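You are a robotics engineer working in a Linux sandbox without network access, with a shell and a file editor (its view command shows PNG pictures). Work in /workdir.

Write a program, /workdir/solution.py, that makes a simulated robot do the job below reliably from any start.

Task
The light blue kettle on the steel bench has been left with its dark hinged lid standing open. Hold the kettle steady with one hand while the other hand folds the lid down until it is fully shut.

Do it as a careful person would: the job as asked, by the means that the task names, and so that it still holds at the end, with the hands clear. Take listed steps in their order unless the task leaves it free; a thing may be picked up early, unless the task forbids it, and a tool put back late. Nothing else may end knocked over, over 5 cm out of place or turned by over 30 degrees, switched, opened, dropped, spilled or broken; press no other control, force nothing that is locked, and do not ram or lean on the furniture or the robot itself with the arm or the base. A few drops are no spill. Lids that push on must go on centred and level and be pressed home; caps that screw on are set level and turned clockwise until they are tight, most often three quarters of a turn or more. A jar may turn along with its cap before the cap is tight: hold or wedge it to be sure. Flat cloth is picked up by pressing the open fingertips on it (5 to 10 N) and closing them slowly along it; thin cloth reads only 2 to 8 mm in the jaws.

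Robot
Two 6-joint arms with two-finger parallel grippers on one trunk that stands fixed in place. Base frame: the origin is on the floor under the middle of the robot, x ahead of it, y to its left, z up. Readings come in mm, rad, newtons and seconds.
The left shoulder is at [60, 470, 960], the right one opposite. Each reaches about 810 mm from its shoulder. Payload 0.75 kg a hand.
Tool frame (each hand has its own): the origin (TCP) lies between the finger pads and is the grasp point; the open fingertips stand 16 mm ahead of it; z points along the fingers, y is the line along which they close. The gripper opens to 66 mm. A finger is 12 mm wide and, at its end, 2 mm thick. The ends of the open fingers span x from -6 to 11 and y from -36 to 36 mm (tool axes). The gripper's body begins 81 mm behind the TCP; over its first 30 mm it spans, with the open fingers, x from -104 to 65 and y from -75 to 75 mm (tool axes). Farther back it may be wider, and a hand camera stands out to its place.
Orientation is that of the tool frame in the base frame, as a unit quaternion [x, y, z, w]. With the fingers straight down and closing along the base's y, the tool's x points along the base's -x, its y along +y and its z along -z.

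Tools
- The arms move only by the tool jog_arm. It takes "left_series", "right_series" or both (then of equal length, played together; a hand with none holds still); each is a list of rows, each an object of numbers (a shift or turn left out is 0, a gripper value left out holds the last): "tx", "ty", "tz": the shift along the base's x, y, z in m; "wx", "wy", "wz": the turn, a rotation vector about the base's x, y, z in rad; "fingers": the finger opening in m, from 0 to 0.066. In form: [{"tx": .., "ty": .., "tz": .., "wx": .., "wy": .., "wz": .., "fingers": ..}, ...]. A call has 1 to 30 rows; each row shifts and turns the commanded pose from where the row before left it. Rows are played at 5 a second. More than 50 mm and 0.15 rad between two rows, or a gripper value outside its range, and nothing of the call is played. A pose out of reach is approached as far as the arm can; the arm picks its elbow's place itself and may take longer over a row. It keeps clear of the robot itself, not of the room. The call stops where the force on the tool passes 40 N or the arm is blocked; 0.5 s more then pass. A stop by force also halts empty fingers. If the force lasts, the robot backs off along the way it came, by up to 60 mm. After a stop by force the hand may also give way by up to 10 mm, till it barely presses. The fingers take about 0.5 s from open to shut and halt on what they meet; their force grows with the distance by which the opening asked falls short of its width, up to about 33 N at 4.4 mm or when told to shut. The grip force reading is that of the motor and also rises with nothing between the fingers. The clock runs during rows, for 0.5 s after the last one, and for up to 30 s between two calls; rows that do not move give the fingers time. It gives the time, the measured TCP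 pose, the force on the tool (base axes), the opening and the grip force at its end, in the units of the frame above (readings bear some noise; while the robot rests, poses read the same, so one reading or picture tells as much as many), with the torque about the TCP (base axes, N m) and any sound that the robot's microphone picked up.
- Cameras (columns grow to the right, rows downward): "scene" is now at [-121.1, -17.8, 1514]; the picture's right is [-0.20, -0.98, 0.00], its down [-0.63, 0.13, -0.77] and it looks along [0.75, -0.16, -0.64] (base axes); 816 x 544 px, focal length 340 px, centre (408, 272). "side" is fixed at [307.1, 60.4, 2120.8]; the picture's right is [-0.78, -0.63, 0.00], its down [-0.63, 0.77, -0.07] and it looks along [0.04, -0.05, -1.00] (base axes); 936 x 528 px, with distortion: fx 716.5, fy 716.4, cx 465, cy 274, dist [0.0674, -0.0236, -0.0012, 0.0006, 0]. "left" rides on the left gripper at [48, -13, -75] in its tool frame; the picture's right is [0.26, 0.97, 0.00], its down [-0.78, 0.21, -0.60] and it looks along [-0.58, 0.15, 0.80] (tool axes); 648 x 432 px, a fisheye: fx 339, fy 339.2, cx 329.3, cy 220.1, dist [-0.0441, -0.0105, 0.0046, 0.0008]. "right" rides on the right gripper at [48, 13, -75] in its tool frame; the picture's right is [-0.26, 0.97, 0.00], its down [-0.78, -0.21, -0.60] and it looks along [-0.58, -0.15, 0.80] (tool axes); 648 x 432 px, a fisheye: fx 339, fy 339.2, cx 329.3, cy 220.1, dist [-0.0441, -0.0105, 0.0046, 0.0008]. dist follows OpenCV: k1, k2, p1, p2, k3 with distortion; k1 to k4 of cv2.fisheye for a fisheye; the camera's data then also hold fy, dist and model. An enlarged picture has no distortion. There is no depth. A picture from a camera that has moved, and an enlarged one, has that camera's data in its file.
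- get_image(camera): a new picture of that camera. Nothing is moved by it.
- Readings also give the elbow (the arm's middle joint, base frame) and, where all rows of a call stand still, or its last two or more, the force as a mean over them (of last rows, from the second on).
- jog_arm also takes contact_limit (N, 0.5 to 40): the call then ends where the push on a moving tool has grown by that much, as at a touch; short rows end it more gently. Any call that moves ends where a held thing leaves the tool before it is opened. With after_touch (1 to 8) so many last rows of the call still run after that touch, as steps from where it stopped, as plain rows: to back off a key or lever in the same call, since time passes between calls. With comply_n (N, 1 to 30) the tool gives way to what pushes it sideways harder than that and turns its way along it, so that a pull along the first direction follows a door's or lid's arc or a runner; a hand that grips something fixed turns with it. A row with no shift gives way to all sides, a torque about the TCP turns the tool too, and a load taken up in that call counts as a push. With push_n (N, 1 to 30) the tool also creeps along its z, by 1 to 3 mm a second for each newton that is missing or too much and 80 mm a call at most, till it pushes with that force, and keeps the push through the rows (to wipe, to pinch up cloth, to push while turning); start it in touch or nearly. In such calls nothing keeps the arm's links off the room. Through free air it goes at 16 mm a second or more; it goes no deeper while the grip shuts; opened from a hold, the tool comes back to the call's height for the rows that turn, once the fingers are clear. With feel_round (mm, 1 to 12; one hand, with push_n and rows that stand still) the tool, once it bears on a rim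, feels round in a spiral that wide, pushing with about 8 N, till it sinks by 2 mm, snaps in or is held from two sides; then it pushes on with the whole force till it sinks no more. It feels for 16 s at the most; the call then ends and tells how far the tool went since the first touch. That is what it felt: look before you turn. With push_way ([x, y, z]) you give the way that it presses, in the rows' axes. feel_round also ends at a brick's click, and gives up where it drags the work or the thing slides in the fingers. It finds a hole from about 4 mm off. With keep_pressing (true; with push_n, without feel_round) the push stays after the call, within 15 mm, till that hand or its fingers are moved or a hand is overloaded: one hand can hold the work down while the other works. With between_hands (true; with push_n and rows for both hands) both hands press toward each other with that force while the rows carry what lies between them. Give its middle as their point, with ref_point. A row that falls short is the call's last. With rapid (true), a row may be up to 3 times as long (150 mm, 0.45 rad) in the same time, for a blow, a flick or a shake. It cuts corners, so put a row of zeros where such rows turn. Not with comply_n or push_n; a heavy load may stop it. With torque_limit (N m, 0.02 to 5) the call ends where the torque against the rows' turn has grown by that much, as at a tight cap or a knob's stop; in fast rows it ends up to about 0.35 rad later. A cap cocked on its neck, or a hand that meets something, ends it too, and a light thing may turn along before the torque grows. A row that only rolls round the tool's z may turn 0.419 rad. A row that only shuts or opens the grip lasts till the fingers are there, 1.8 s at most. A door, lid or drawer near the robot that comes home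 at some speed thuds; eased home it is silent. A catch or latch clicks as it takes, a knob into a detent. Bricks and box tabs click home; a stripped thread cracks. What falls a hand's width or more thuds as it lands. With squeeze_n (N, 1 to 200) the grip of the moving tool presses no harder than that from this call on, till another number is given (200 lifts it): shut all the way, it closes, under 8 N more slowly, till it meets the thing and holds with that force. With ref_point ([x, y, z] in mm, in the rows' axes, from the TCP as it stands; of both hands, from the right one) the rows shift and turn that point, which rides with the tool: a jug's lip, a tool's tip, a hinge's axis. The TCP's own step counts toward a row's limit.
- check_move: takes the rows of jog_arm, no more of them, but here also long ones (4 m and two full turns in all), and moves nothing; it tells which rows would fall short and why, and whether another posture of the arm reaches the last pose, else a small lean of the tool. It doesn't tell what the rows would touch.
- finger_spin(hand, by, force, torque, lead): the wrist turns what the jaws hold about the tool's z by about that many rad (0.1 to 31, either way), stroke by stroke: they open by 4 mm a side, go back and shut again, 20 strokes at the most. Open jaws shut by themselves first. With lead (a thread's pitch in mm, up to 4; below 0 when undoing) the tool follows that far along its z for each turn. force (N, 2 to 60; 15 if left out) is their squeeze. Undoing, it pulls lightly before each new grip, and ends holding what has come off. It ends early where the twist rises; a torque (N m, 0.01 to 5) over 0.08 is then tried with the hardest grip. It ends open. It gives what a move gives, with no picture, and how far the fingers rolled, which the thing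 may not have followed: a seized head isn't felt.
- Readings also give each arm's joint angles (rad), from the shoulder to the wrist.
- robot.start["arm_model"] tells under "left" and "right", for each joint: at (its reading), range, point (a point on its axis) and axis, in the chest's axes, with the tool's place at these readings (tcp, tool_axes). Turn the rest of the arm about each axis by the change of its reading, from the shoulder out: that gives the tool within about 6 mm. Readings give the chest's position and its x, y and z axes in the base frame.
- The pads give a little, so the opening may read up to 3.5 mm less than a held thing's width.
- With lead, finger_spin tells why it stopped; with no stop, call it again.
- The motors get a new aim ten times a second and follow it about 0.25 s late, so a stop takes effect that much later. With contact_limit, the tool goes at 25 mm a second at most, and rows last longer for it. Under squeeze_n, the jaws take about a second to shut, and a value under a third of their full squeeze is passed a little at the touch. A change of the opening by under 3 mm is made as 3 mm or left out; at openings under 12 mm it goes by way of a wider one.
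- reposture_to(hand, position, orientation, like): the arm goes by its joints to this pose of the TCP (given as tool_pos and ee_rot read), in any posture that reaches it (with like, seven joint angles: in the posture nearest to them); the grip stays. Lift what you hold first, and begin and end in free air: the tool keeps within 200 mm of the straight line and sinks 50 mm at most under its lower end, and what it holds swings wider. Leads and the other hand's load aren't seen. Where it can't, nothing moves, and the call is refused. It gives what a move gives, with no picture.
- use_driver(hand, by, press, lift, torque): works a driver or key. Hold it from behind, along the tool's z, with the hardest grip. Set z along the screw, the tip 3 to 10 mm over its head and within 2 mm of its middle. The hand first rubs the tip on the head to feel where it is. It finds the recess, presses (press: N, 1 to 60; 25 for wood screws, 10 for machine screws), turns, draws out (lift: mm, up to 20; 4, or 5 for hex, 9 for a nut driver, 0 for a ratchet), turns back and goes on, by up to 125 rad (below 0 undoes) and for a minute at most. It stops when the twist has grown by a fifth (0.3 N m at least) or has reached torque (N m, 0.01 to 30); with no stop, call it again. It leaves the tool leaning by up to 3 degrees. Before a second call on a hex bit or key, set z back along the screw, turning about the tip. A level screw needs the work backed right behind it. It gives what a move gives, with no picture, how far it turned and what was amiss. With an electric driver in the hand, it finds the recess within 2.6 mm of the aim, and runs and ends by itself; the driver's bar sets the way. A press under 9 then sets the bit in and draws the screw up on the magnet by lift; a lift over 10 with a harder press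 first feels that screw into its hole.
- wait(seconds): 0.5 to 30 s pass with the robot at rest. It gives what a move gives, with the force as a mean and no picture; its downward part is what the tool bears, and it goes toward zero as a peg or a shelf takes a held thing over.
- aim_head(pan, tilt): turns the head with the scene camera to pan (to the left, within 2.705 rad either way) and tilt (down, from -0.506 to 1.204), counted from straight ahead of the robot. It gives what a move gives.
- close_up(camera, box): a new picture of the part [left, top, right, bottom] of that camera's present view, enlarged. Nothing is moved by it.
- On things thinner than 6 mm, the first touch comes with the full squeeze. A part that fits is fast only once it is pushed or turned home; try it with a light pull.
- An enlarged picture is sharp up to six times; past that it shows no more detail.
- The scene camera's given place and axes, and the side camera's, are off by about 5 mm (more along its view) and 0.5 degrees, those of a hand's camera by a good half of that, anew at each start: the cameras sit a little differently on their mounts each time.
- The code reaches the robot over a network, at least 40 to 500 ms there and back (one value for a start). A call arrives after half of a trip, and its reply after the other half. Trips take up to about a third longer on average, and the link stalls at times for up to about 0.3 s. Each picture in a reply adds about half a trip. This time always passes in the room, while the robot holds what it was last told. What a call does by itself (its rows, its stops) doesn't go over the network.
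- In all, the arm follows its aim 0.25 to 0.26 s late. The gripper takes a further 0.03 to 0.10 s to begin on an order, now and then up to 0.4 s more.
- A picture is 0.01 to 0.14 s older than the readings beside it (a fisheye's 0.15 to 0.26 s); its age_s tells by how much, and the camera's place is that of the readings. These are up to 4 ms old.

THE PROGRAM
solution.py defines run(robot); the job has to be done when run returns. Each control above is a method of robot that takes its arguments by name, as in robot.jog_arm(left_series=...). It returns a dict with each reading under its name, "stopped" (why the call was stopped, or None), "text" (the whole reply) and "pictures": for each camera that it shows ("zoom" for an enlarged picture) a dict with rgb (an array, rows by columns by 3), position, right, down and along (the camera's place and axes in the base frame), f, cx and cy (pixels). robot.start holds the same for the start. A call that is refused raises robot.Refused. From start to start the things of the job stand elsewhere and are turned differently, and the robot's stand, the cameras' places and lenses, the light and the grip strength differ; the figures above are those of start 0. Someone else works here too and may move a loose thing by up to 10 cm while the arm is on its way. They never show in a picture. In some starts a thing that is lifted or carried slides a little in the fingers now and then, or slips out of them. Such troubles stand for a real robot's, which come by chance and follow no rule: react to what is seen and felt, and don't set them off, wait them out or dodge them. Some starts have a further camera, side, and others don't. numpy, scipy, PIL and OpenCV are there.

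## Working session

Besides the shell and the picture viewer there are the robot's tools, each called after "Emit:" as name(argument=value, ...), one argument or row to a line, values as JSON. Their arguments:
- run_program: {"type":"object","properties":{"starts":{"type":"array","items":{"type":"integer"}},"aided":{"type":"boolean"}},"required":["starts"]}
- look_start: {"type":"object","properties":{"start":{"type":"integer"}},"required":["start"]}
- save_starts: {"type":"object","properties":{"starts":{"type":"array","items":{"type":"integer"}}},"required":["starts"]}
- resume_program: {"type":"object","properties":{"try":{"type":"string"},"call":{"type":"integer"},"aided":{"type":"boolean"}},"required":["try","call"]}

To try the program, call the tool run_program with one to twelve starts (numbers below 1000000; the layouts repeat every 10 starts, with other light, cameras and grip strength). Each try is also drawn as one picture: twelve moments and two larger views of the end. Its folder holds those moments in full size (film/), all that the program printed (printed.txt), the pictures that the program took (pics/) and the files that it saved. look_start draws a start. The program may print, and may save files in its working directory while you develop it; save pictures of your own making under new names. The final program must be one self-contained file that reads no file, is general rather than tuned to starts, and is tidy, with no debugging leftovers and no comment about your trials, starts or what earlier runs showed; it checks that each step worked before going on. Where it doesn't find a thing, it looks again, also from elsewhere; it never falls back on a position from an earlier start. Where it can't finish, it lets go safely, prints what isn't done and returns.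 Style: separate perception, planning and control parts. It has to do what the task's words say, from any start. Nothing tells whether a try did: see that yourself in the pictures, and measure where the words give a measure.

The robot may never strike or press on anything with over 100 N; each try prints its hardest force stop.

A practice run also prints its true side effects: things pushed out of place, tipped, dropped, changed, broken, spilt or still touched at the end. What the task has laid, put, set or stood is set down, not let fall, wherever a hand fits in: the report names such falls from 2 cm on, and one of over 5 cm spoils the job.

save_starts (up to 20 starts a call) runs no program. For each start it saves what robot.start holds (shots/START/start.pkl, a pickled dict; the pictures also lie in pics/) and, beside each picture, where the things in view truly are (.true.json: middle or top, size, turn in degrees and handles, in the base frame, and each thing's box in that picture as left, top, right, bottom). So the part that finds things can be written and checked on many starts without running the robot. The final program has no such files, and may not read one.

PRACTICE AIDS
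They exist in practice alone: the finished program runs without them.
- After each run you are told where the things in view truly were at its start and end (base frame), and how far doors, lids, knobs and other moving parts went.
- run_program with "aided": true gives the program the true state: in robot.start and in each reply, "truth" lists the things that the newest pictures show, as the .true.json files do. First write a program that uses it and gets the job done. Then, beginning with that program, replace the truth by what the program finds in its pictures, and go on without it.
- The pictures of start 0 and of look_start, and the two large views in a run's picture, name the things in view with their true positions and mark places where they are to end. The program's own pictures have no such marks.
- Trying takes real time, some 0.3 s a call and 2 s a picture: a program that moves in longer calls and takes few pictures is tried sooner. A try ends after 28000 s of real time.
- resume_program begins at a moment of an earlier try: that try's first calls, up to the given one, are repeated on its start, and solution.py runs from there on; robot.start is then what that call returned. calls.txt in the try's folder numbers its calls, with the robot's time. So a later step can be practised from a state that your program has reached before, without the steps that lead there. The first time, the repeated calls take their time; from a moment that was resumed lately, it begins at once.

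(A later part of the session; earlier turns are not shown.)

Emit:
run_program(
  starts=[140,2251,30362,473,58584,695,7706,817,90928,1039],
  aided=false,
)

```text
start 140: the program ran to its end; ended at 132 s after 72 calls; force stops 0; side effects: none; picture: runs/023_start140/film.png
truly, at the start (base frame, mm): kettle middle [446.0, 42.0, 998.0], turned 91.0 degrees; kettle lid middle [445.0, 64.0, 1156.0], turned to 82.0 degrees (shut 0.0, open 82.0); soup jug middle [350.0, 569.0, 963.0], turned -150.0 degrees; baking potato middle [381.0, -356.0, 928.0], turned -70.0 degrees; blue soup bowl middle [321.0, 300.0, 931.0], turned -90.0 degrees; small vegetable board middle [380.0, -350.0, 904.0], turned -90.0 degrees; microwave power dial middle [590.0, -453.0, 1094.0], turned to 180.0 degrees (shut 0.0, open 180.0); microwave timer dial middle [590.0, -453.0, 997.0], turned to 0.0 degrees (shut 0.0, open 300.0); soup kettle heat dial middle [538.0, 340.0, 952.0], turned to 210.0 degrees (shut 210.0, open 0.0); induction hob back right knob middle [305.0, 775.0, 965.0], turned to 0.0 degrees (shut 0.0, open 170.0); microwave door middle [618.0, -224.0, 1041.0], turned to 0.0 degrees (shut 0.0, open 100.0); soup kettle lid middle [713.0, 340.0, 1225.0], turned -90.0 degrees
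truly, at the end (base frame, mm): kettle middle [447.0, 42.0, 998.0], turned 91.0 degrees; kettle lid middle [447.0, 14.0, 1099.0], turned to -0.0 degrees (shut 0.0, open 82.0); soup jug middle [350.0, 569.0, 963.0], turned -150.0 degrees; baking potato middle [381.0, -356.0, 928.0], turned -70.0 degrees; blue soup bowl middle [321.0, 300.0, 931.0], turned -90.0 degrees; microwave power dial middle [590.0, -453.0, 1094.0], turned to 180.0 degrees (shut 0.0, open 180.0); small vegetable board middle [380.0, -350.0, 904.0], turned -90.0 degrees; microwave timer dial middle [590.0, -453.0, 997.0], turned to 0.0 degrees (shut 0.0, open 300.0); soup kettle heat dial middle [538.0, 340.0, 952.0], turned to 210.0 degrees (shut 210.0, open 0.0); microwave door middle [618.0, -224.0, 1041.0], turned to 0.0 degrees (shut 0.0, open 100.0); soup kettle lid middle [713.0, 340.0, 1225.0], turned -90.0 degrees
truly, parts that move: kettle lid turns from 0 (shut) to 82 (open) degrees: 82 at the start, -0 to 82 on the way, -0 at the end; microwave power dial turns from 0 (shut) to 180 (open) degrees: 180 at the start, 180 to 180 on the way, 180 at the end; microwave timer dial turns from 0 (shut) to 300 (open) degrees: 0 at the start, 0 to 0 on the way, 0 at the end; soup kettle heat dial turns from 210 (shut) to 0 (open) degrees: 210 at the start, 210 to 210 on the way, 210 at the end; induction hob back right knob turns from 0 (shut) to 170 (open) degrees: 0 at the start, 0 to 0 on the way, 0 at the end; microwave door turns from 0 (shut) to 100 (open) degrees: 0 at the start, 0 to 0 on the way, 0 at the end; kettle switch turns from 0 (shut) to 14 (open) degrees: 0 at the start, 0 to 0 on the way, 0 at the end; microwave turntable turns from 0 (shut) to 90 (open) degrees: 0 at the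 start, 0 to 0 on the way, 0 at the end
Done: the lid is shut and the hands are clear.

start 2251: the program ran to its end; ended at 125 s after 71 calls; force stops 0; side effects: none; picture: runs/023_start2251/film.png
truly, at the start (base frame, mm): kettle middle [389.0, -72.0, 998.0], turned -124.0 degrees; kettle lid middle [377.0, -90.0, 1156.0], turned to 82.0 degrees (shut 0.0, open 82.0); soup jug middle [350.0, 569.0, 963.0], turned -150.0 degrees; baking potato middle [381.0, -356.0, 928.0], turned -70.0 degrees; small vegetable board middle [380.0, -350.0, 904.0], turned -90.0 degrees; microwave power dial middle [590.0, -453.0, 1094.0], turned to 180.0 degrees (shut 0.0, open 180.0); microwave timer dial middle [590.0, -453.0, 997.0], turned to 0.0 degrees (shut 0.0, open 300.0); soup kettle heat dial middle [538.0, 340.0, 952.0], turned to 210.0 degrees (shut 210.0, open 0.0); blue soup bowl middle [380.0, 204.0, 931.0], turned -90.0 degrees; induction hob back right knob middle [305.0, 775.0, 965.0], turned to 0.0 degrees (shut 0.0, open 170.0); microwave door middle [618.0, -224.0, 1041.0], turned to 0.0 degrees (shut 0.0, open 100.0); soup kettle lid middle [713.0, 340.0, 1225.0], turned -90.0 degrees
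truly, at the end (base frame, mm): kettle middle [390.0, -71.0, 998.0], turned -124.0 degrees; kettle lid middle [406.0, -48.0, 1099.0], turned to -0.0 degrees (shut 0.0, open 82.0); soup jug middle [350.0, 569.0, 963.0], turned -150.0 degrees; baking potato middle [381.0, -356.0, 928.0], turned -70.0 degrees; small vegetable board middle [380.0, -350.0, 904.0], turned -90.0 degrees; microwave power dial middle [590.0, -453.0, 1094.0], turned to 180.0 degrees (shut 0.0, open 180.0); microwave timer dial middle [590.0, -453.0, 997.0], turned to 0.0 degrees (shut 0.0, open 300.0); soup kettle heat dial middle [538.0, 340.0, 952.0], turned to 210.0 degrees (shut 210.0, open 0.0); induction hob back right knob middle [305.0, 775.0, 965.0], turned to 0.0 degrees (shut 0.0, open 170.0); blue soup bowl middle [380.0, 204.0, 931.0], turned -90.0 degrees; microwave door middle [618.0, -224.0, 1041.0], turned to 0.0 degrees (shut 0.0, open 100.0); soup kettle lid middle [713.0, 340.0, 1225.0], turned -90.0 degrees
truly, parts that move: kettle lid turns from 0 (shut) to 82 (open) degrees: 82 at the start, -0 to 82 on the way, -0 at the end; microwave power dial turns from 0 (shut) to 180 (open) degrees: 180 at the start, 180 to 180 on the way, 180 at the end; microwave timer dial turns from 0 (shut) to 300 (open) degrees: 0 at the start, 0 to 0 on the way, 0 at the end; soup kettle heat dial turns from 210 (shut) to 0 (open) degrees: 210 at the start, 210 to 210 on the way, 210 at the end; induction hob back right knob turns from 0 (shut) to 170 (open) degrees: 0 at the start, 0 to 0 on the way, 0 at the end; microwave door turns from 0 (shut) to 100 (open) degrees: 0 at the start, 0 to 0 on the way, 0 at the end; kettle switch turns from 0 (shut) to 14 (open) degrees: 0 at the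 start, 0 to 0 on the way, 0 at the end
Done: the lid is shut and the hands are clear.

start 30362: the program ran to its end; ended at 138 s after 73 calls; force stops 0; side effects: none; picture: runs/023_start30362/film.png
truly, at the start (base frame, mm): kettle middle [466.0, -15.0, 998.0], turned -180.0 degrees; kettle lid middle [444.0, -16.0, 1156.0], turned to 82.0 degrees (shut 0.0, open 82.0); soup jug middle [350.0, 569.0, 963.0], turned -150.0 degrees; baking potato middle [381.0, -356.0, 928.0], turned -70.0 degrees; blue soup bowl middle [318.0, 300.0, 931.0], turned -90.0 degrees; small vegetable board middle [380.0, -350.0, 904.0], turned -90.0 degrees; microwave power dial middle [590.0, -453.0, 1094.0], turned to 180.0 degrees (shut 0.0, open 180.0); microwave timer dial middle [590.0, -453.0, 997.0], turned to 0.0 degrees (shut 0.0, open 300.0); soup kettle heat dial middle [538.0, 340.0, 952.0], turned to 210.0 degrees (shut 210.0, open 0.0); induction hob back right knob middle [305.0, 775.0, 965.0], turned to 0.0 degrees (shut 0.0, open 170.0); microwave door middle [618.0, -224.0, 1041.0], turned to 0.0 degrees (shut 0.0, open 100.0); soup kettle lid middle [713.0, 340.0, 1225.0], turned -90.0 degrees
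truly, at the end (base frame, mm): kettle middle [466.0, -17.0, 998.0], turned -179.0 degrees; kettle lid middle [494.0, -17.0, 1099.0], turned to -0.0 degrees (shut 0.0, open 82.0); soup jug middle [350.0, 569.0, 963.0], turned -150.0 degrees; baking potato middle [381.0, -356.0, 928.0], turned -70.0 degrees; blue soup bowl middle [318.0, 300.0, 931.0], turned -90.0 degrees; microwave power dial middle [590.0, -453.0, 1094.0], turned to 180.0 degrees (shut 0.0, open 180.0); small vegetable board middle [380.0, -350.0, 904.0], turned -90.0 degrees; microwave timer dial middle [590.0, -453.0, 997.0], turned to 0.0 degrees (shut 0.0, open 300.0); soup kettle heat dial middle [538.0, 340.0, 952.0], turned to 210.0 degrees (shut 210.0, open 0.0); soup kettle lid middle [713.0, 340.0, 1225.0], turned -90.0 degrees; microwave door middle [618.0, -224.0, 1041.0], turned to 0.0 degrees (shut 0.0, open 100.0)
truly, parts that move: kettle lid turns from 0 (shut) to 82 (open) degrees: 82 at the start, -0 to 82 on the way, -0 at the end; microwave power dial turns from 0 (shut) to 180 (open) degrees: 180 at the start, 180 to 180 on the way, 180 at the end; microwave timer dial turns from 0 (shut) to 300 (open) degrees: 0 at the start, 0 to 0 on the way, 0 at the end; soup kettle heat dial turns from 210 (shut) to 0 (open) degrees: 210 at the start, 210 to 210 on the way, 210 at the end; induction hob back right knob turns from 0 (shut) to 170 (open) degrees: 0 at the start, 0 to 0 on the way, 0 at the end; microwave door turns from 0 (shut) to 100 (open) degrees: 0 at the start, 0 to 0 on the way, 0 at the end; kettle switch turns from 0 (shut) to 14 (open) degrees: 0 at the start, 0 to 0 on the way, 0 at the end; microwave turntable turns from 0 (shut) to 90 (open) degrees: 0 at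 the start, 0 to 0 on the way, 0 at the end
Done: the lid is shut and the hands are clear.

start 473: the program ran to its end; ended at 120 s after 72 calls; force stops 0; side effects: none; picture: runs/023_start473/film.png
truly, at the start (base frame, mm): kettle middle [389.0, -25.0, 998.0], turned -130.0 degrees; kettle lid middle [375.0, -42.0, 1156.0], turned to 82.0 degrees (shut 0.0, open 82.0); soup jug middle [350.0, 569.0, 963.0], turned -150.0 degrees; baking potato middle [381.0, -356.0, 928.0], turned -70.0 degrees; small vegetable board middle [380.0, -350.0, 904.0], turned -90.0 degrees; microwave power dial middle [590.0, -453.0, 1094.0], turned to 180.0 degrees (shut 0.0, open 180.0); blue soup bowl middle [448.0, 300.0, 931.0], turned -90.0 degrees; microwave timer dial middle [590.0, -453.0, 997.0], turned to 0.0 degrees (shut 0.0, open 300.0); soup kettle heat dial middle [538.0, 340.0, 952.0], turned to 210.0 degrees (shut 210.0, open 0.0); induction hob back right knob middle [305.0, 775.0, 965.0], turned to 0.0 degrees (shut 0.0, open 170.0); microwave door middle [618.0, -224.0, 1041.0], turned to 0.0 degrees (shut 0.0, open 100.0); soup kettle lid middle [713.0, 340.0, 1225.0], turned -90.0 degrees
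truly, at the end (base frame, mm): kettle middle [390.0, -25.0, 998.0], turned -129.0 degrees; kettle lid middle [408.0, -4.0, 1099.0], turned to -0.0 degrees (shut 0.0, open 82.0); soup jug middle [350.0, 569.0, 963.0], turned -150.0 degrees; baking potato middle [381.0, -356.0, 928.0], turned -70.0 degrees; small vegetable board middle [380.0, -350.0, 904.0], turned -90.0 degrees; microwave power dial middle [590.0, -453.0, 1094.0], turned to 180.0 degrees (shut 0.0, open 180.0); blue soup bowl middle [448.0, 300.0, 931.0], turned -90.0 degrees; microwave timer dial middle [590.0, -453.0, 997.0], turned to 0.0 degrees (shut 0.0, open 300.0); soup kettle heat dial middle [538.0, 340.0, 952.0], turned to 210.0 degrees (shut 210.0, open 0.0); induction hob back right knob middle [305.0, 775.0, 965.0], turned to 0.0 degrees (shut 0.0, open 170.0); microwave door middle [618.0, -224.0, 1041.0], turned to 0.0 degrees (shut 0.0, open 100.0); soup kettle lid middle [713.0, 340.0, 1225.0], turned -90.0 degrees
truly, parts that move: kettle lid turns from 0 (shut) to 82 (open) degrees: 82 at the start, -0 to 82 on the way, -0 at the end; microwave power dial turns from 0 (shut) to 180 (open) degrees: 180 at the start, 180 to 180 on the way, 180 at the end; microwave timer dial turns from 0 (shut) to 300 (open) degrees: 0 at the start, 0 to 0 on the way, 0 at the end; soup kettle heat dial turns from 210 (shut) to 0 (open) degrees: 210 at the start, 210 to 210 on the way, 210 at the end; induction hob back right knob turns from 0 (shut) to 170 (open) degrees: 0 at the start, 0 to 0 on the way, 0 at the end; microwave door turns from 0 (shut) to 100 (open) degrees: 0 at the start, 0 to 0 on the way, 0 at the end; kettle switch turns from 0 (shut) to 14 (open) degrees: 0 at the start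, 0 to 0 on the way, 0 at the end
Done: the lid is shut and the hands are clear.

start 58584: the program ran to its end; ended at 135 s after 70 calls; force stops 0; side effects: none; picture: runs/023_start58584/film.png
truly, at the start (base frame, mm): kettle middle [413.0, -84.0, 998.0], turned -135.0 degrees; kettle lid middle [398.0, -100.0, 1156.0], turned to 82.0 degrees (shut 0.0, open 82.0); soup jug middle [350.0, 569.0, 963.0], turned -150.0 degrees; baking potato middle [381.0, -356.0, 928.0], turned -70.0 degrees; small vegetable board middle [380.0, -350.0, 904.0], turned -90.0 degrees; microwave power dial middle [590.0, -453.0, 1094.0], turned to 180.0 degrees (shut 0.0, open 180.0); blue soup bowl middle [449.0, 300.0, 931.0], turned -90.0 degrees; microwave timer dial middle [590.0, -453.0, 997.0], turned to 0.0 degrees (shut 0.0, open 300.0); soup kettle heat dial middle [538.0, 340.0, 952.0], turned to 210.0 degrees (shut 210.0, open 0.0); induction hob back right knob middle [305.0, 775.0, 965.0], turned to 0.0 degrees (shut 0.0, open 170.0); microwave door middle [618.0, -224.0, 1041.0], turned to 0.0 degrees (shut 0.0, open 100.0); soup kettle lid middle [713.0, 340.0, 1225.0], turned -90.0 degrees
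truly, at the end (base frame, mm): kettle middle [413.0, -83.0, 998.0], turned -135.0 degrees; kettle lid middle [433.0, -64.0, 1099.0], turned to -0.0 degrees (shut 0.0, open 82.0); soup jug middle [350.0, 569.0, 963.0], turned -150.0 degrees; baking potato middle [381.0, -356.0, 928.0], turned -70.0 degrees; small vegetable board middle [380.0, -350.0, 904.0], turned -90.0 degrees; microwave power dial middle [590.0, -453.0, 1094.0], turned to 180.0 degrees (shut 0.0, open 180.0); microwave timer dial middle [590.0, -453.0, 997.0], turned to 0.0 degrees (shut 0.0, open 300.0); blue soup bowl middle [449.0, 300.0, 931.0], turned -90.0 degrees; soup kettle heat dial middle [538.0, 340.0, 952.0], turned to 210.0 degrees (shut 210.0, open 0.0); microwave door middle [618.0, -224.0, 1041.0], turned to 0.0 degrees (shut 0.0, open 100.0); soup kettle lid middle [713.0, 340.0, 1225.0], turned -90.0 degrees
truly, parts that move: kettle lid turns from 0 (shut) to 82 (open) degrees: 82 at the start, -0 to 82 on the way, -0 at the end; microwave power dial turns from 0 (shut) to 180 (open) degrees: 180 at the start, 180 to 180 on the way, 180 at the end; microwave timer dial turns from 0 (shut) to 300 (open) degrees: 0 at the start, 0 to 0 on the way, 0 at the end; soup kettle heat dial turns from 210 (shut) to 0 (open) degrees: 210 at the start, 210 to 210 on the way, 210 at the end; induction hob back right knob turns from 0 (shut) to 170 (open) degrees: 0 at the start, 0 to 0 on the way, 0 at the end; microwave door turns from 0 (shut) to 100 (open) degrees: 0 at the start, 0 to 0 on the way, 0 at the end; kettle switch turns from 0 (shut) to 14 (open) degrees: 0 at the start, 0 to 0 on the way, 0 at the end; microwave turntable turns from 0 (shut) to 90 (open) degrees: 0 at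 the start, 0 to 0 on the way, 0 at the end
Done: the lid is shut and the hands are clear.

start 695: the program ran to its end; ended at 112 s after 67 calls; force stops 0; side effects: none; picture: runs/023_start695/film.png
truly, at the start (base frame, mm): kettle middle [367.0, -22.0, 998.0], turned -137.0 degrees; kettle lid middle [352.0, -37.0, 1156.0], turned to 82.0 degrees (shut 0.0, open 82.0); soup jug middle [350.0, 469.0, 963.0], turned -150.0 degrees; baking potato middle [381.0, -456.0, 928.0], turned -70.0 degrees; small vegetable board middle [380.0, -450.0, 904.0], turned -90.0 degrees; induction hob back right knob middle [305.0, 675.0, 965.0], turned to 0.0 degrees (shut 0.0, open 170.0); blue soup bowl middle [380.0, 283.0, 931.0], turned -90.0 degrees; microwave power dial middle [590.0, -553.0, 1094.0], turned to 180.0 degrees (shut 0.0, open 180.0); microwave timer dial middle [590.0, -553.0, 997.0], turned to 0.0 degrees (shut 0.0, open 300.0); microwave door middle [618.0, -324.0, 1041.0], turned to 0.0 degrees (shut 0.0, open 100.0); soup kettle heat dial middle [538.0, 240.0, 952.0], turned to 210.0 degrees (shut 210.0, open 0.0); induction hob front right knob middle [305.0, 815.0, 965.0], turned to 0.0 degrees (shut 0.0, open 170.0)
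truly, at the end (base frame, mm): kettle middle [367.0, -20.0, 998.0], turned -138.0 degrees; kettle lid middle [388.0, -1.0, 1099.0], turned to -0.0 degrees (shut 0.0, open 82.0); soup jug middle [350.0, 469.0, 963.0], turned -150.0 degrees; baking potato middle [381.0, -456.0, 928.0], turned -70.0 degrees; small vegetable board middle [380.0, -450.0, 904.0], turned -90.0 degrees; induction hob back right knob middle [305.0, 675.0, 965.0], turned to 0.0 degrees (shut 0.0, open 170.0); microwave power dial middle [590.0, -553.0, 1094.0], turned to 180.0 degrees (shut 0.0, open 180.0); blue soup bowl middle [380.0, 283.0, 931.0], turned -90.0 degrees; microwave timer dial middle [590.0, -553.0, 997.0], turned to 0.0 degrees (shut 0.0, open 300.0); microwave door middle [618.0, -324.0, 1041.0], turned to 0.0 degrees (shut 0.0, open 100.0); induction hob front right knob middle [305.0, 815.0, 965.0], turned to 0.0 degrees (shut 0.0, open 170.0); soup kettle heat dial middle [538.0, 240.0, 952.0], turned to 210.0 degrees (shut 210.0, open 0.0)
truly, parts that move: kettle lid turns from 0 (shut) to 82 (open) degrees: 82 at the start, -0 to 82 on the way, -0 at the end; induction hob back right knob turns from 0 (shut) to 170 (open) degrees: 0 at the start, 0 to 0 on the way, 0 at the end; microwave power dial turns from 0 (shut) to 180 (open) degrees: 180 at the start, 180 to 180 on the way, 180 at the end; microwave timer dial turns from 0 (shut) to 300 (open) degrees: 0 at the start, 0 to 0 on the way, 0 at the end; microwave door turns from 0 (shut) to 100 (open) degrees: 0 at the start, 0 to 0 on the way, 0 at the end; soup kettle heat dial turns from 210 (shut) to 0 (open) degrees: 210 at the start, 210 to 210 on the way, 210 at the end; induction hob front right knob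 turns from 0 (shut) to 170 (open) degrees: 0 at the start, 0 to 0 on the way, 0 at the end; kettle switch turns from 0 (shut) to 14 (open) degrees: 0 at the start, 0 to 0 on the way, 0 at the end
Done: the lid is shut and the hands are clear.

start 7706: the program ran to its end; ended at 118 s after 77 calls; force stops 0; side effects: none; picture: runs/023_start7706/film.png
truly, at the start (base frame, mm): kettle middle [506.0, 8.0, 998.0], turned 148.0 degrees; kettle lid middle [487.0, 19.0, 1156.0], turned to 82.0 degrees (shut 0.0, open 82.0); blue soup bowl middle [430.0, 337.0, 931.0], turned -90.0 degrees; soup jug middle [400.0, 719.0, 963.0], turned -150.0 degrees; soup kettle heat dial middle [588.0, 490.0, 952.0], turned to 210.0 degrees (shut 210.0, open 0.0); baking potato middle [431.0, -206.0, 928.0], turned -70.0 degrees; microwave power dial middle [640.0, -304.0, 1094.0], turned to 180.0 degrees (shut 0.0, open 180.0); small vegetable board middle [430.0, -200.0, 904.0], turned -90.0 degrees; microwave timer dial middle [640.0, -304.0, 997.0], turned to 0.0 degrees (shut 0.0, open 300.0)
truly, at the end (base frame, mm): kettle middle [507.0, 7.0, 998.0], turned 149.0 degrees; kettle lid middle [531.0, -8.0, 1099.0], turned to -0.0 degrees (shut 0.0, open 82.0); blue soup bowl middle [430.0, 337.0, 931.0], turned -90.0 degrees; soup jug middle [400.0, 719.0, 963.0], turned -150.0 degrees; soup kettle heat dial middle [588.0, 490.0, 952.0], turned to 210.0 degrees (shut 210.0, open 0.0); baking potato middle [431.0, -206.0, 928.0], turned -70.0 degrees; microwave power dial middle [640.0, -304.0, 1094.0], turned to 180.0 degrees (shut 0.0, open 180.0); small vegetable board middle [430.0, -200.0, 904.0], turned -90.0 degrees; microwave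 timer dial middle [640.0, -304.0, 997.0], turned to 0.0 degrees (shut 0.0, open 300.0)
truly, parts that move: kettle lid turns from 0 (shut) to 82 (open) degrees: 82 at the start, -0 to 82 on the way, -0 at the end; soup kettle heat dial turns from 210 (shut) to 0 (open) degrees: 210 at the start, 210 to 210 on the way, 210 at the end; microwave power dial turns from 0 (shut) to 180 (open) degrees: 180 at the start, 180 to 180 on the way, 180 at the end; microwave timer dial turns from 0 (shut) to 300 (open) degrees: 0 at the start, 0 to 0 on the way, 0 at the end; kettle switch turns from 0 (shut) to 14 (open) degrees: 0 at the start, 0 to 0 on the way, 0 at the end; microwave door turns from 0 (shut) to 100 (open) degrees: 0 at the start, 0 to 0 on the way, 0 at the end; microwave turntable turns from 0 (shut) to 90 (open) degrees: 0 at the start, 0 to 0 on the way, 0 at the end
Done: the lid is shut and the hands are clear.

start 817: the program ran to its end; ended at 139 s after 78 calls; force stops 0; side effects: none; picture: runs/023_start817/film.png
truly, at the start (base frame, mm): kettle middle [506.0, -54.0, 998.0], turned 34.0 degrees; kettle lid middle [524.0, -42.0, 1156.0], turned to 82.0 degrees (shut 0.0, open 82.0); soup jug middle [400.0, 569.0, 963.0], turned -150.0 degrees; baking potato middle [431.0, -356.0, 928.0], turned -70.0 degrees; small vegetable board middle [430.0, -350.0, 904.0], turned -90.0 degrees; microwave power dial middle [640.0, -453.0, 1094.0], turned to 180.0 degrees (shut 0.0, open 180.0); induction hob back right knob middle [355.0, 775.0, 965.0], turned to 0.0 degrees (shut 0.0, open 170.0); soup kettle heat dial middle [588.0, 340.0, 952.0], turned to 210.0 degrees (shut 210.0, open 0.0); microwave timer dial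 middle [640.0, -453.0, 997.0], turned to 0.0 degrees (shut 0.0, open 300.0); blue soup bowl middle [430.0, 174.0, 931.0], turned -90.0 degrees
truly, at the end (base frame, mm): kettle middle [507.0, -54.0, 998.0], turned 34.0 degrees; kettle lid middle [483.0, -69.0, 1099.0], turned to -0.0 degrees (shut 0.0, open 82.0); soup jug middle [400.0, 569.0, 963.0], turned -150.0 degrees; baking potato middle [431.0, -356.0, 928.0], turned -70.0 degrees; small vegetable board middle [430.0, -350.0, 904.0], turned -90.0 degrees; microwave power dial middle [640.0, -453.0, 1094.0], turned to 180.0 degrees (shut 0.0, open 180.0); induction hob back right knob middle [355.0, 775.0, 965.0], turned to 0.0 degrees (shut 0.0, open 170.0); soup kettle heat dial middle [588.0, 340.0, 952.0], turned to 210.0 degrees (shut 210.0, open 0.0); microwave timer dial middle [640.0, -453.0, 997.0], turned to 0.0 degrees (shut 0.0, open 300.0); blue soup bowl middle [430.0, 174.0, 931.0], turned -90.0 degrees
truly, parts that move: kettle lid turns from 0 (shut) to 82 (open) degrees: 82 at the start, -0 to 82 on the way, -0 at the end; microwave power dial turns from 0 (shut) to 180 (open) degrees: 180 at the start, 180 to 180 on the way, 180 at the end; induction hob back right knob turns from 0 (shut) to 170 (open) degrees: 0 at the start, 0 to 0 on the way, 0 at the end; soup kettle heat dial turns from 210 (shut) to 0 (open) degrees: 210 at the start, 210 to 210 on the way, 210 at the end; microwave timer dial turns from 0 (shut) to 300 (open) degrees: 0 at the start, 0 to 0 on the way, 0 at the end; kettle switch turns from 0 (shut) to 14 (open) degrees: 0 at the start, 0 to 0 on the way, 0 at the end; microwave door turns from 0 (shut) to 100 (open) degrees: 0 at the start, 0 to 0 on the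 way, 0 at the end; microwave turntable turns from 0 (shut) to 90 (open) degrees: 0 at the start, 0 to 0 on the way, 0 at the end
Done: the lid is shut and the hands are clear.

start 90928: the program ran to its end; ended at 114 s after 74 calls; force stops 0; side effects: none; picture: runs/023_start90928/film.png
truly, at the start (base frame, mm): kettle middle [460.0, -61.0, 998.0], turned 164.0 degrees; kettle lid middle [439.0, -56.0, 1156.0], turned to 82.0 degrees (shut 0.0, open 82.0); soup jug middle [350.0, 569.0, 963.0], turned -150.0 degrees; baking potato middle [381.0, -356.0, 928.0], turned -70.0 degrees; small vegetable board middle [380.0, -350.0, 904.0], turned -90.0 degrees; microwave power dial middle [590.0, -453.0, 1094.0], turned to 180.0 degrees (shut 0.0, open 180.0); blue soup bowl middle [380.0, 261.0, 931.0], turned -90.0 degrees; microwave timer dial middle [590.0, -453.0, 997.0], turned to 0.0 degrees (shut 0.0, open 300.0); soup kettle heat dial middle [538.0, 340.0, 952.0], turned to 210.0 degrees (shut 210.0, open 0.0); induction hob back right knob middle [305.0, 775.0, 965.0], turned to 0.0 degrees (shut 0.0, open 170.0); microwave door middle [618.0, -224.0, 1041.0], turned to 0.0 degrees (shut 0.0, open 100.0); soup kettle lid middle [713.0, 340.0, 1225.0], turned -90.0 degrees
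truly, at the end (base frame, mm): kettle middle [460.0, -62.0, 998.0], turned 164.0 degrees; kettle lid middle [487.0, -70.0, 1099.0], turned to -0.0 degrees (shut 0.0, open 82.0); soup jug middle [350.0, 569.0, 963.0], turned -150.0 degrees; baking potato middle [381.0, -356.0, 928.0], turned -70.0 degrees; small vegetable board middle [380.0, -350.0, 904.0], turned -90.0 degrees; microwave power dial middle [590.0, -453.0, 1094.0], turned to 180.0 degrees (shut 0.0, open 180.0); blue soup bowl middle [380.0, 261.0, 931.0], turned -90.0 degrees; microwave timer dial middle [590.0, -453.0, 997.0], turned to 0.0 degrees (shut 0.0, open 300.0); soup kettle heat dial middle [538.0, 340.0, 952.0], turned to 210.0 degrees (shut 210.0, open 0.0); microwave door middle [618.0, -224.0, 1041.0], turned to 0.0 degrees (shut 0.0, open 100.0); soup kettle lid middle [713.0, 340.0, 1225.0], turned -90.0 degrees
truly, parts that move: kettle lid turns from 0 (shut) to 82 (open) degrees: 82 at the start, -0 to 82 on the way, -0 at the end; microwave power dial turns from 0 (shut) to 180 (open) degrees: 180 at the start, 180 to 180 on the way, 180 at the end; microwave timer dial turns from 0 (shut) to 300 (open) degrees: 0 at the start, 0 to 0 on the way, 0 at the end; soup kettle heat dial turns from 210 (shut) to 0 (open) degrees: 210 at the start, 210 to 210 on the way, 210 at the end; induction hob back right knob turns from 0 (shut) to 170 (open) degrees: 0 at the start, 0 to 0 on the way, 0 at the end; microwave door turns from 0 (shut) to 100 (open) degrees: 0 at the start, 0 to 0 on the way, 0 at the end; kettle switch turns from 0 (shut) to 14 (open) degrees: 0 at the start, 0 to 0 on the way, 0 at the end; microwave turntable turns from 0 (shut) to 90 (open) degrees: 0 at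 the start, 0 to 0 on the way, 0 at the end
Done: the lid is shut and the hands are clear.

start 1039: the program ran to its end; ended at 123 s after 74 calls; force stops 0; side effects: none; picture: runs/023_start1039/film.png
truly, at the start (base frame, mm): kettle middle [375.0, 2.0, 998.0], turned 169.0 degrees; kettle lid middle [354.0, 6.0, 1156.0], turned to 82.0 degrees (shut 0.0, open 82.0); soup jug middle [350.0, 619.0, 963.0], turned -150.0 degrees; blue soup bowl middle [380.0, 317.0, 931.0], turned -90.0 degrees; baking potato middle [381.0, -306.0, 928.0], turned -70.0 degrees; microwave power dial middle [590.0, -403.0, 1094.0], turned to 180.0 degrees (shut 0.0, open 180.0); small vegetable board middle [380.0, -300.0, 904.0], turned -90.0 degrees; soup kettle heat dial middle [538.0, 390.0, 952.0], turned to 210.0 degrees (shut 210.0, open 0.0); microwave timer dial middle [590.0, -403.0, 997.0], turned to 0.0 degrees (shut 0.0, open 300.0); induction hob back right knob middle [305.0, 825.0, 965.0], turned to 0.0 degrees (shut 0.0, open 170.0); soup kettle lid middle [713.0, 390.0, 1225.0], turned -90.0 degrees; kettle switch middle [371.0, 102.0, 922.0], turned to 0.0 degrees (shut 0.0, open 14.0); soup kettle middle [713.0, 390.0, 1050.0], turned -90.0 degrees; microwave door middle [618.0, -174.0, 1041.0], turned to 0.0 degrees (shut 0.0, open 100.0)
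truly, at the end (base frame, mm): kettle middle [375.0, 2.0, 998.0], turned 169.0 degrees; kettle lid middle [403.0, -4.0, 1099.0], turned to -0.0 degrees (shut 0.0, open 82.0); soup jug middle [350.0, 619.0, 963.0], turned -150.0 degrees; blue soup bowl middle [380.0, 317.0, 931.0], turned -90.0 degrees; microwave power dial middle [590.0, -403.0, 1094.0], turned to 180.0 degrees (shut 0.0, open 180.0); baking potato middle [381.0, -306.0, 928.0], turned -70.0 degrees; soup kettle heat dial middle [538.0, 390.0, 952.0], turned to 210.0 degrees (shut 210.0, open 0.0); small vegetable board middle [380.0, -300.0, 904.0], turned -90.0 degrees; microwave timer dial middle [590.0, -403.0, 997.0], turned to 0.0 degrees (shut 0.0, open 300.0); induction hob back right knob middle [305.0, 825.0, 965.0], turned to 0.0 degrees (shut 0.0, open 170.0); soup kettle lid middle [713.0, 390.0, 1225.0], turned -90.0 degrees; soup kettle middle [713.0, 390.0, 1050.0], turned -90.0 degrees
truly, parts that move: kettle lid turns from 0 (shut) to 82 (open) degrees: 82 at the start, -0 to 82 on the way, -0 at the end; microwave power dial turns from 0 (shut) to 180 (open) degrees: 180 at the start, 180 to 180 on the way, 180 at the end; soup kettle heat dial turns from 210 (shut) to 0 (open) degrees: 210 at the start, 210 to 210 on the way, 210 at the end; microwave timer dial turns from 0 (shut) to 300 (open) degrees: 0 at the start, 0 to 0 on the way, 0 at the end; induction hob back right knob turns from 0 (shut) to 170 (open) degrees: 0 at the start, 0 to 0 on the way, 0 at the end; kettle switch turns from 0 (shut) to 14 (open) degrees: 0 at the start, 0 to 0 on the way, 0 at the end; microwave door turns from 0 (shut) to 100 (open) degrees: 0 at the start, 0 to 0 on the way, 0 at the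 end; microwave turntable turns from 0 (shut) to 90 (open) degrees: 0 at the start, 0 to 0 on the way, 0 at the end
Done: the lid is shut and the hands are clear.
```

```bash
cd /workdir; python3 - <<'EOF'
from PIL import Image, ImageDraw
import glob,os
S=[140,2251,30362,473,58584,695,7706,817,90928,1039]
W=Image.new('RGB',(1680,840))
for i,s in enumerate(S):
    fs=sorted(glob.glob(f'runs/023_start{s}/pics/*.png'))
    last=max(k for k,f in enumerate(fs) if f.endswith(('left.png','right.png')))
    im=Image.open(fs[last+1]).resize((420,280)); ImageDraw.Draw(im).text((4,4),f'{s} {os.path.basename(fs[last+1])}',fill='yellow')
    W.paste(im,(i%4*420,i//4*280))
W.save('my/m023.png')
EOF
md5sum solution.py runs/023_start140/solution.py
```

```text
be21f07a069fe878b70f3b2d14118c55  solution.py
be21f07a069fe878b70f3b2d14118c55  runs/023_start140/solution.py
```

View /workdir/my/m023.png

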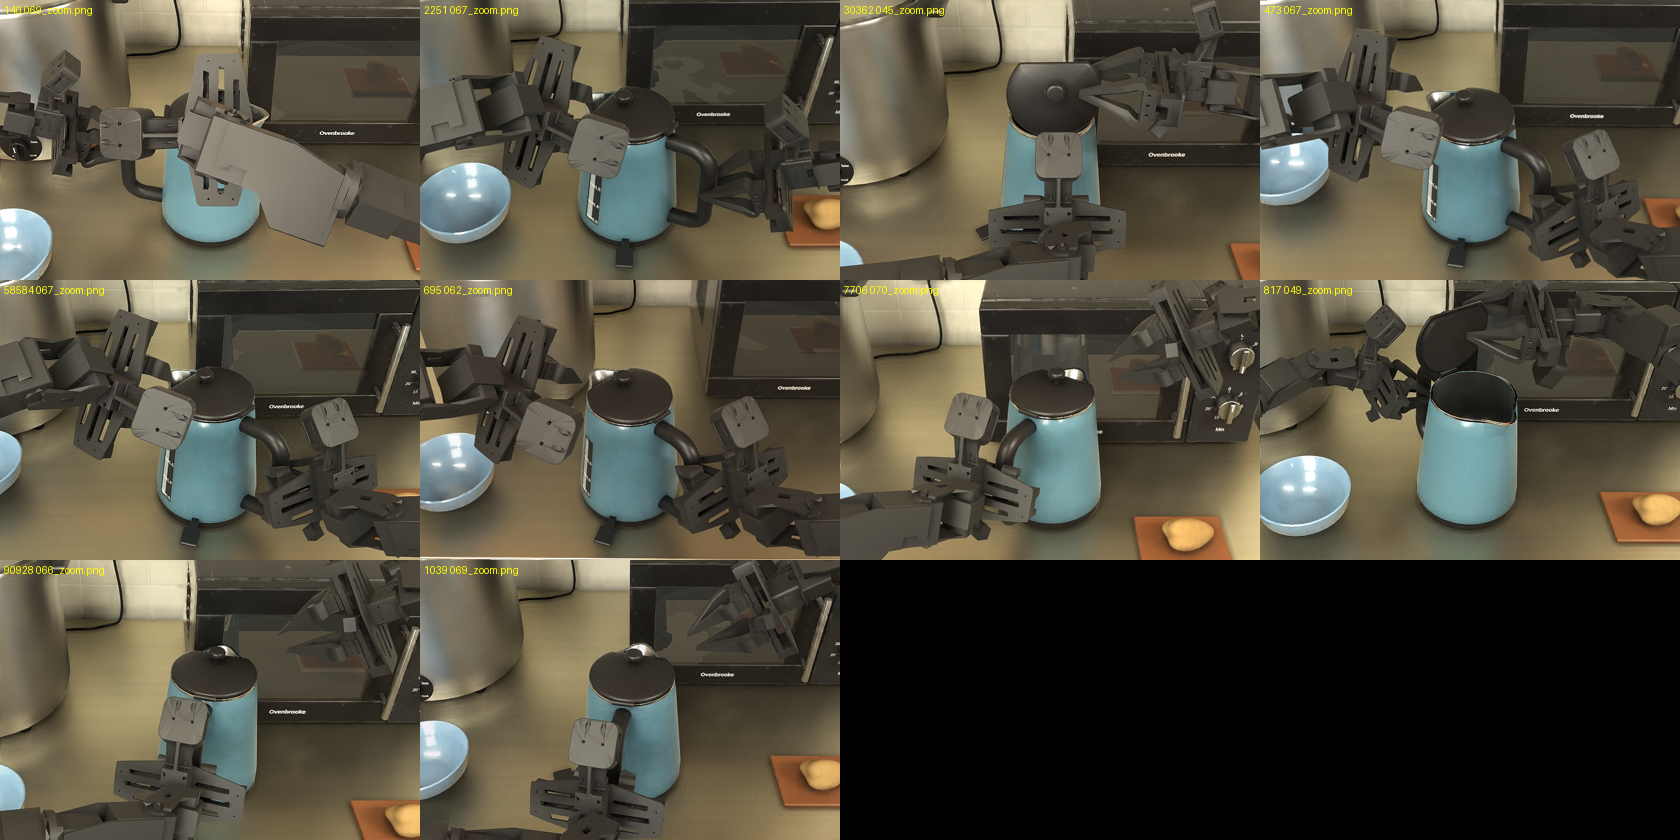

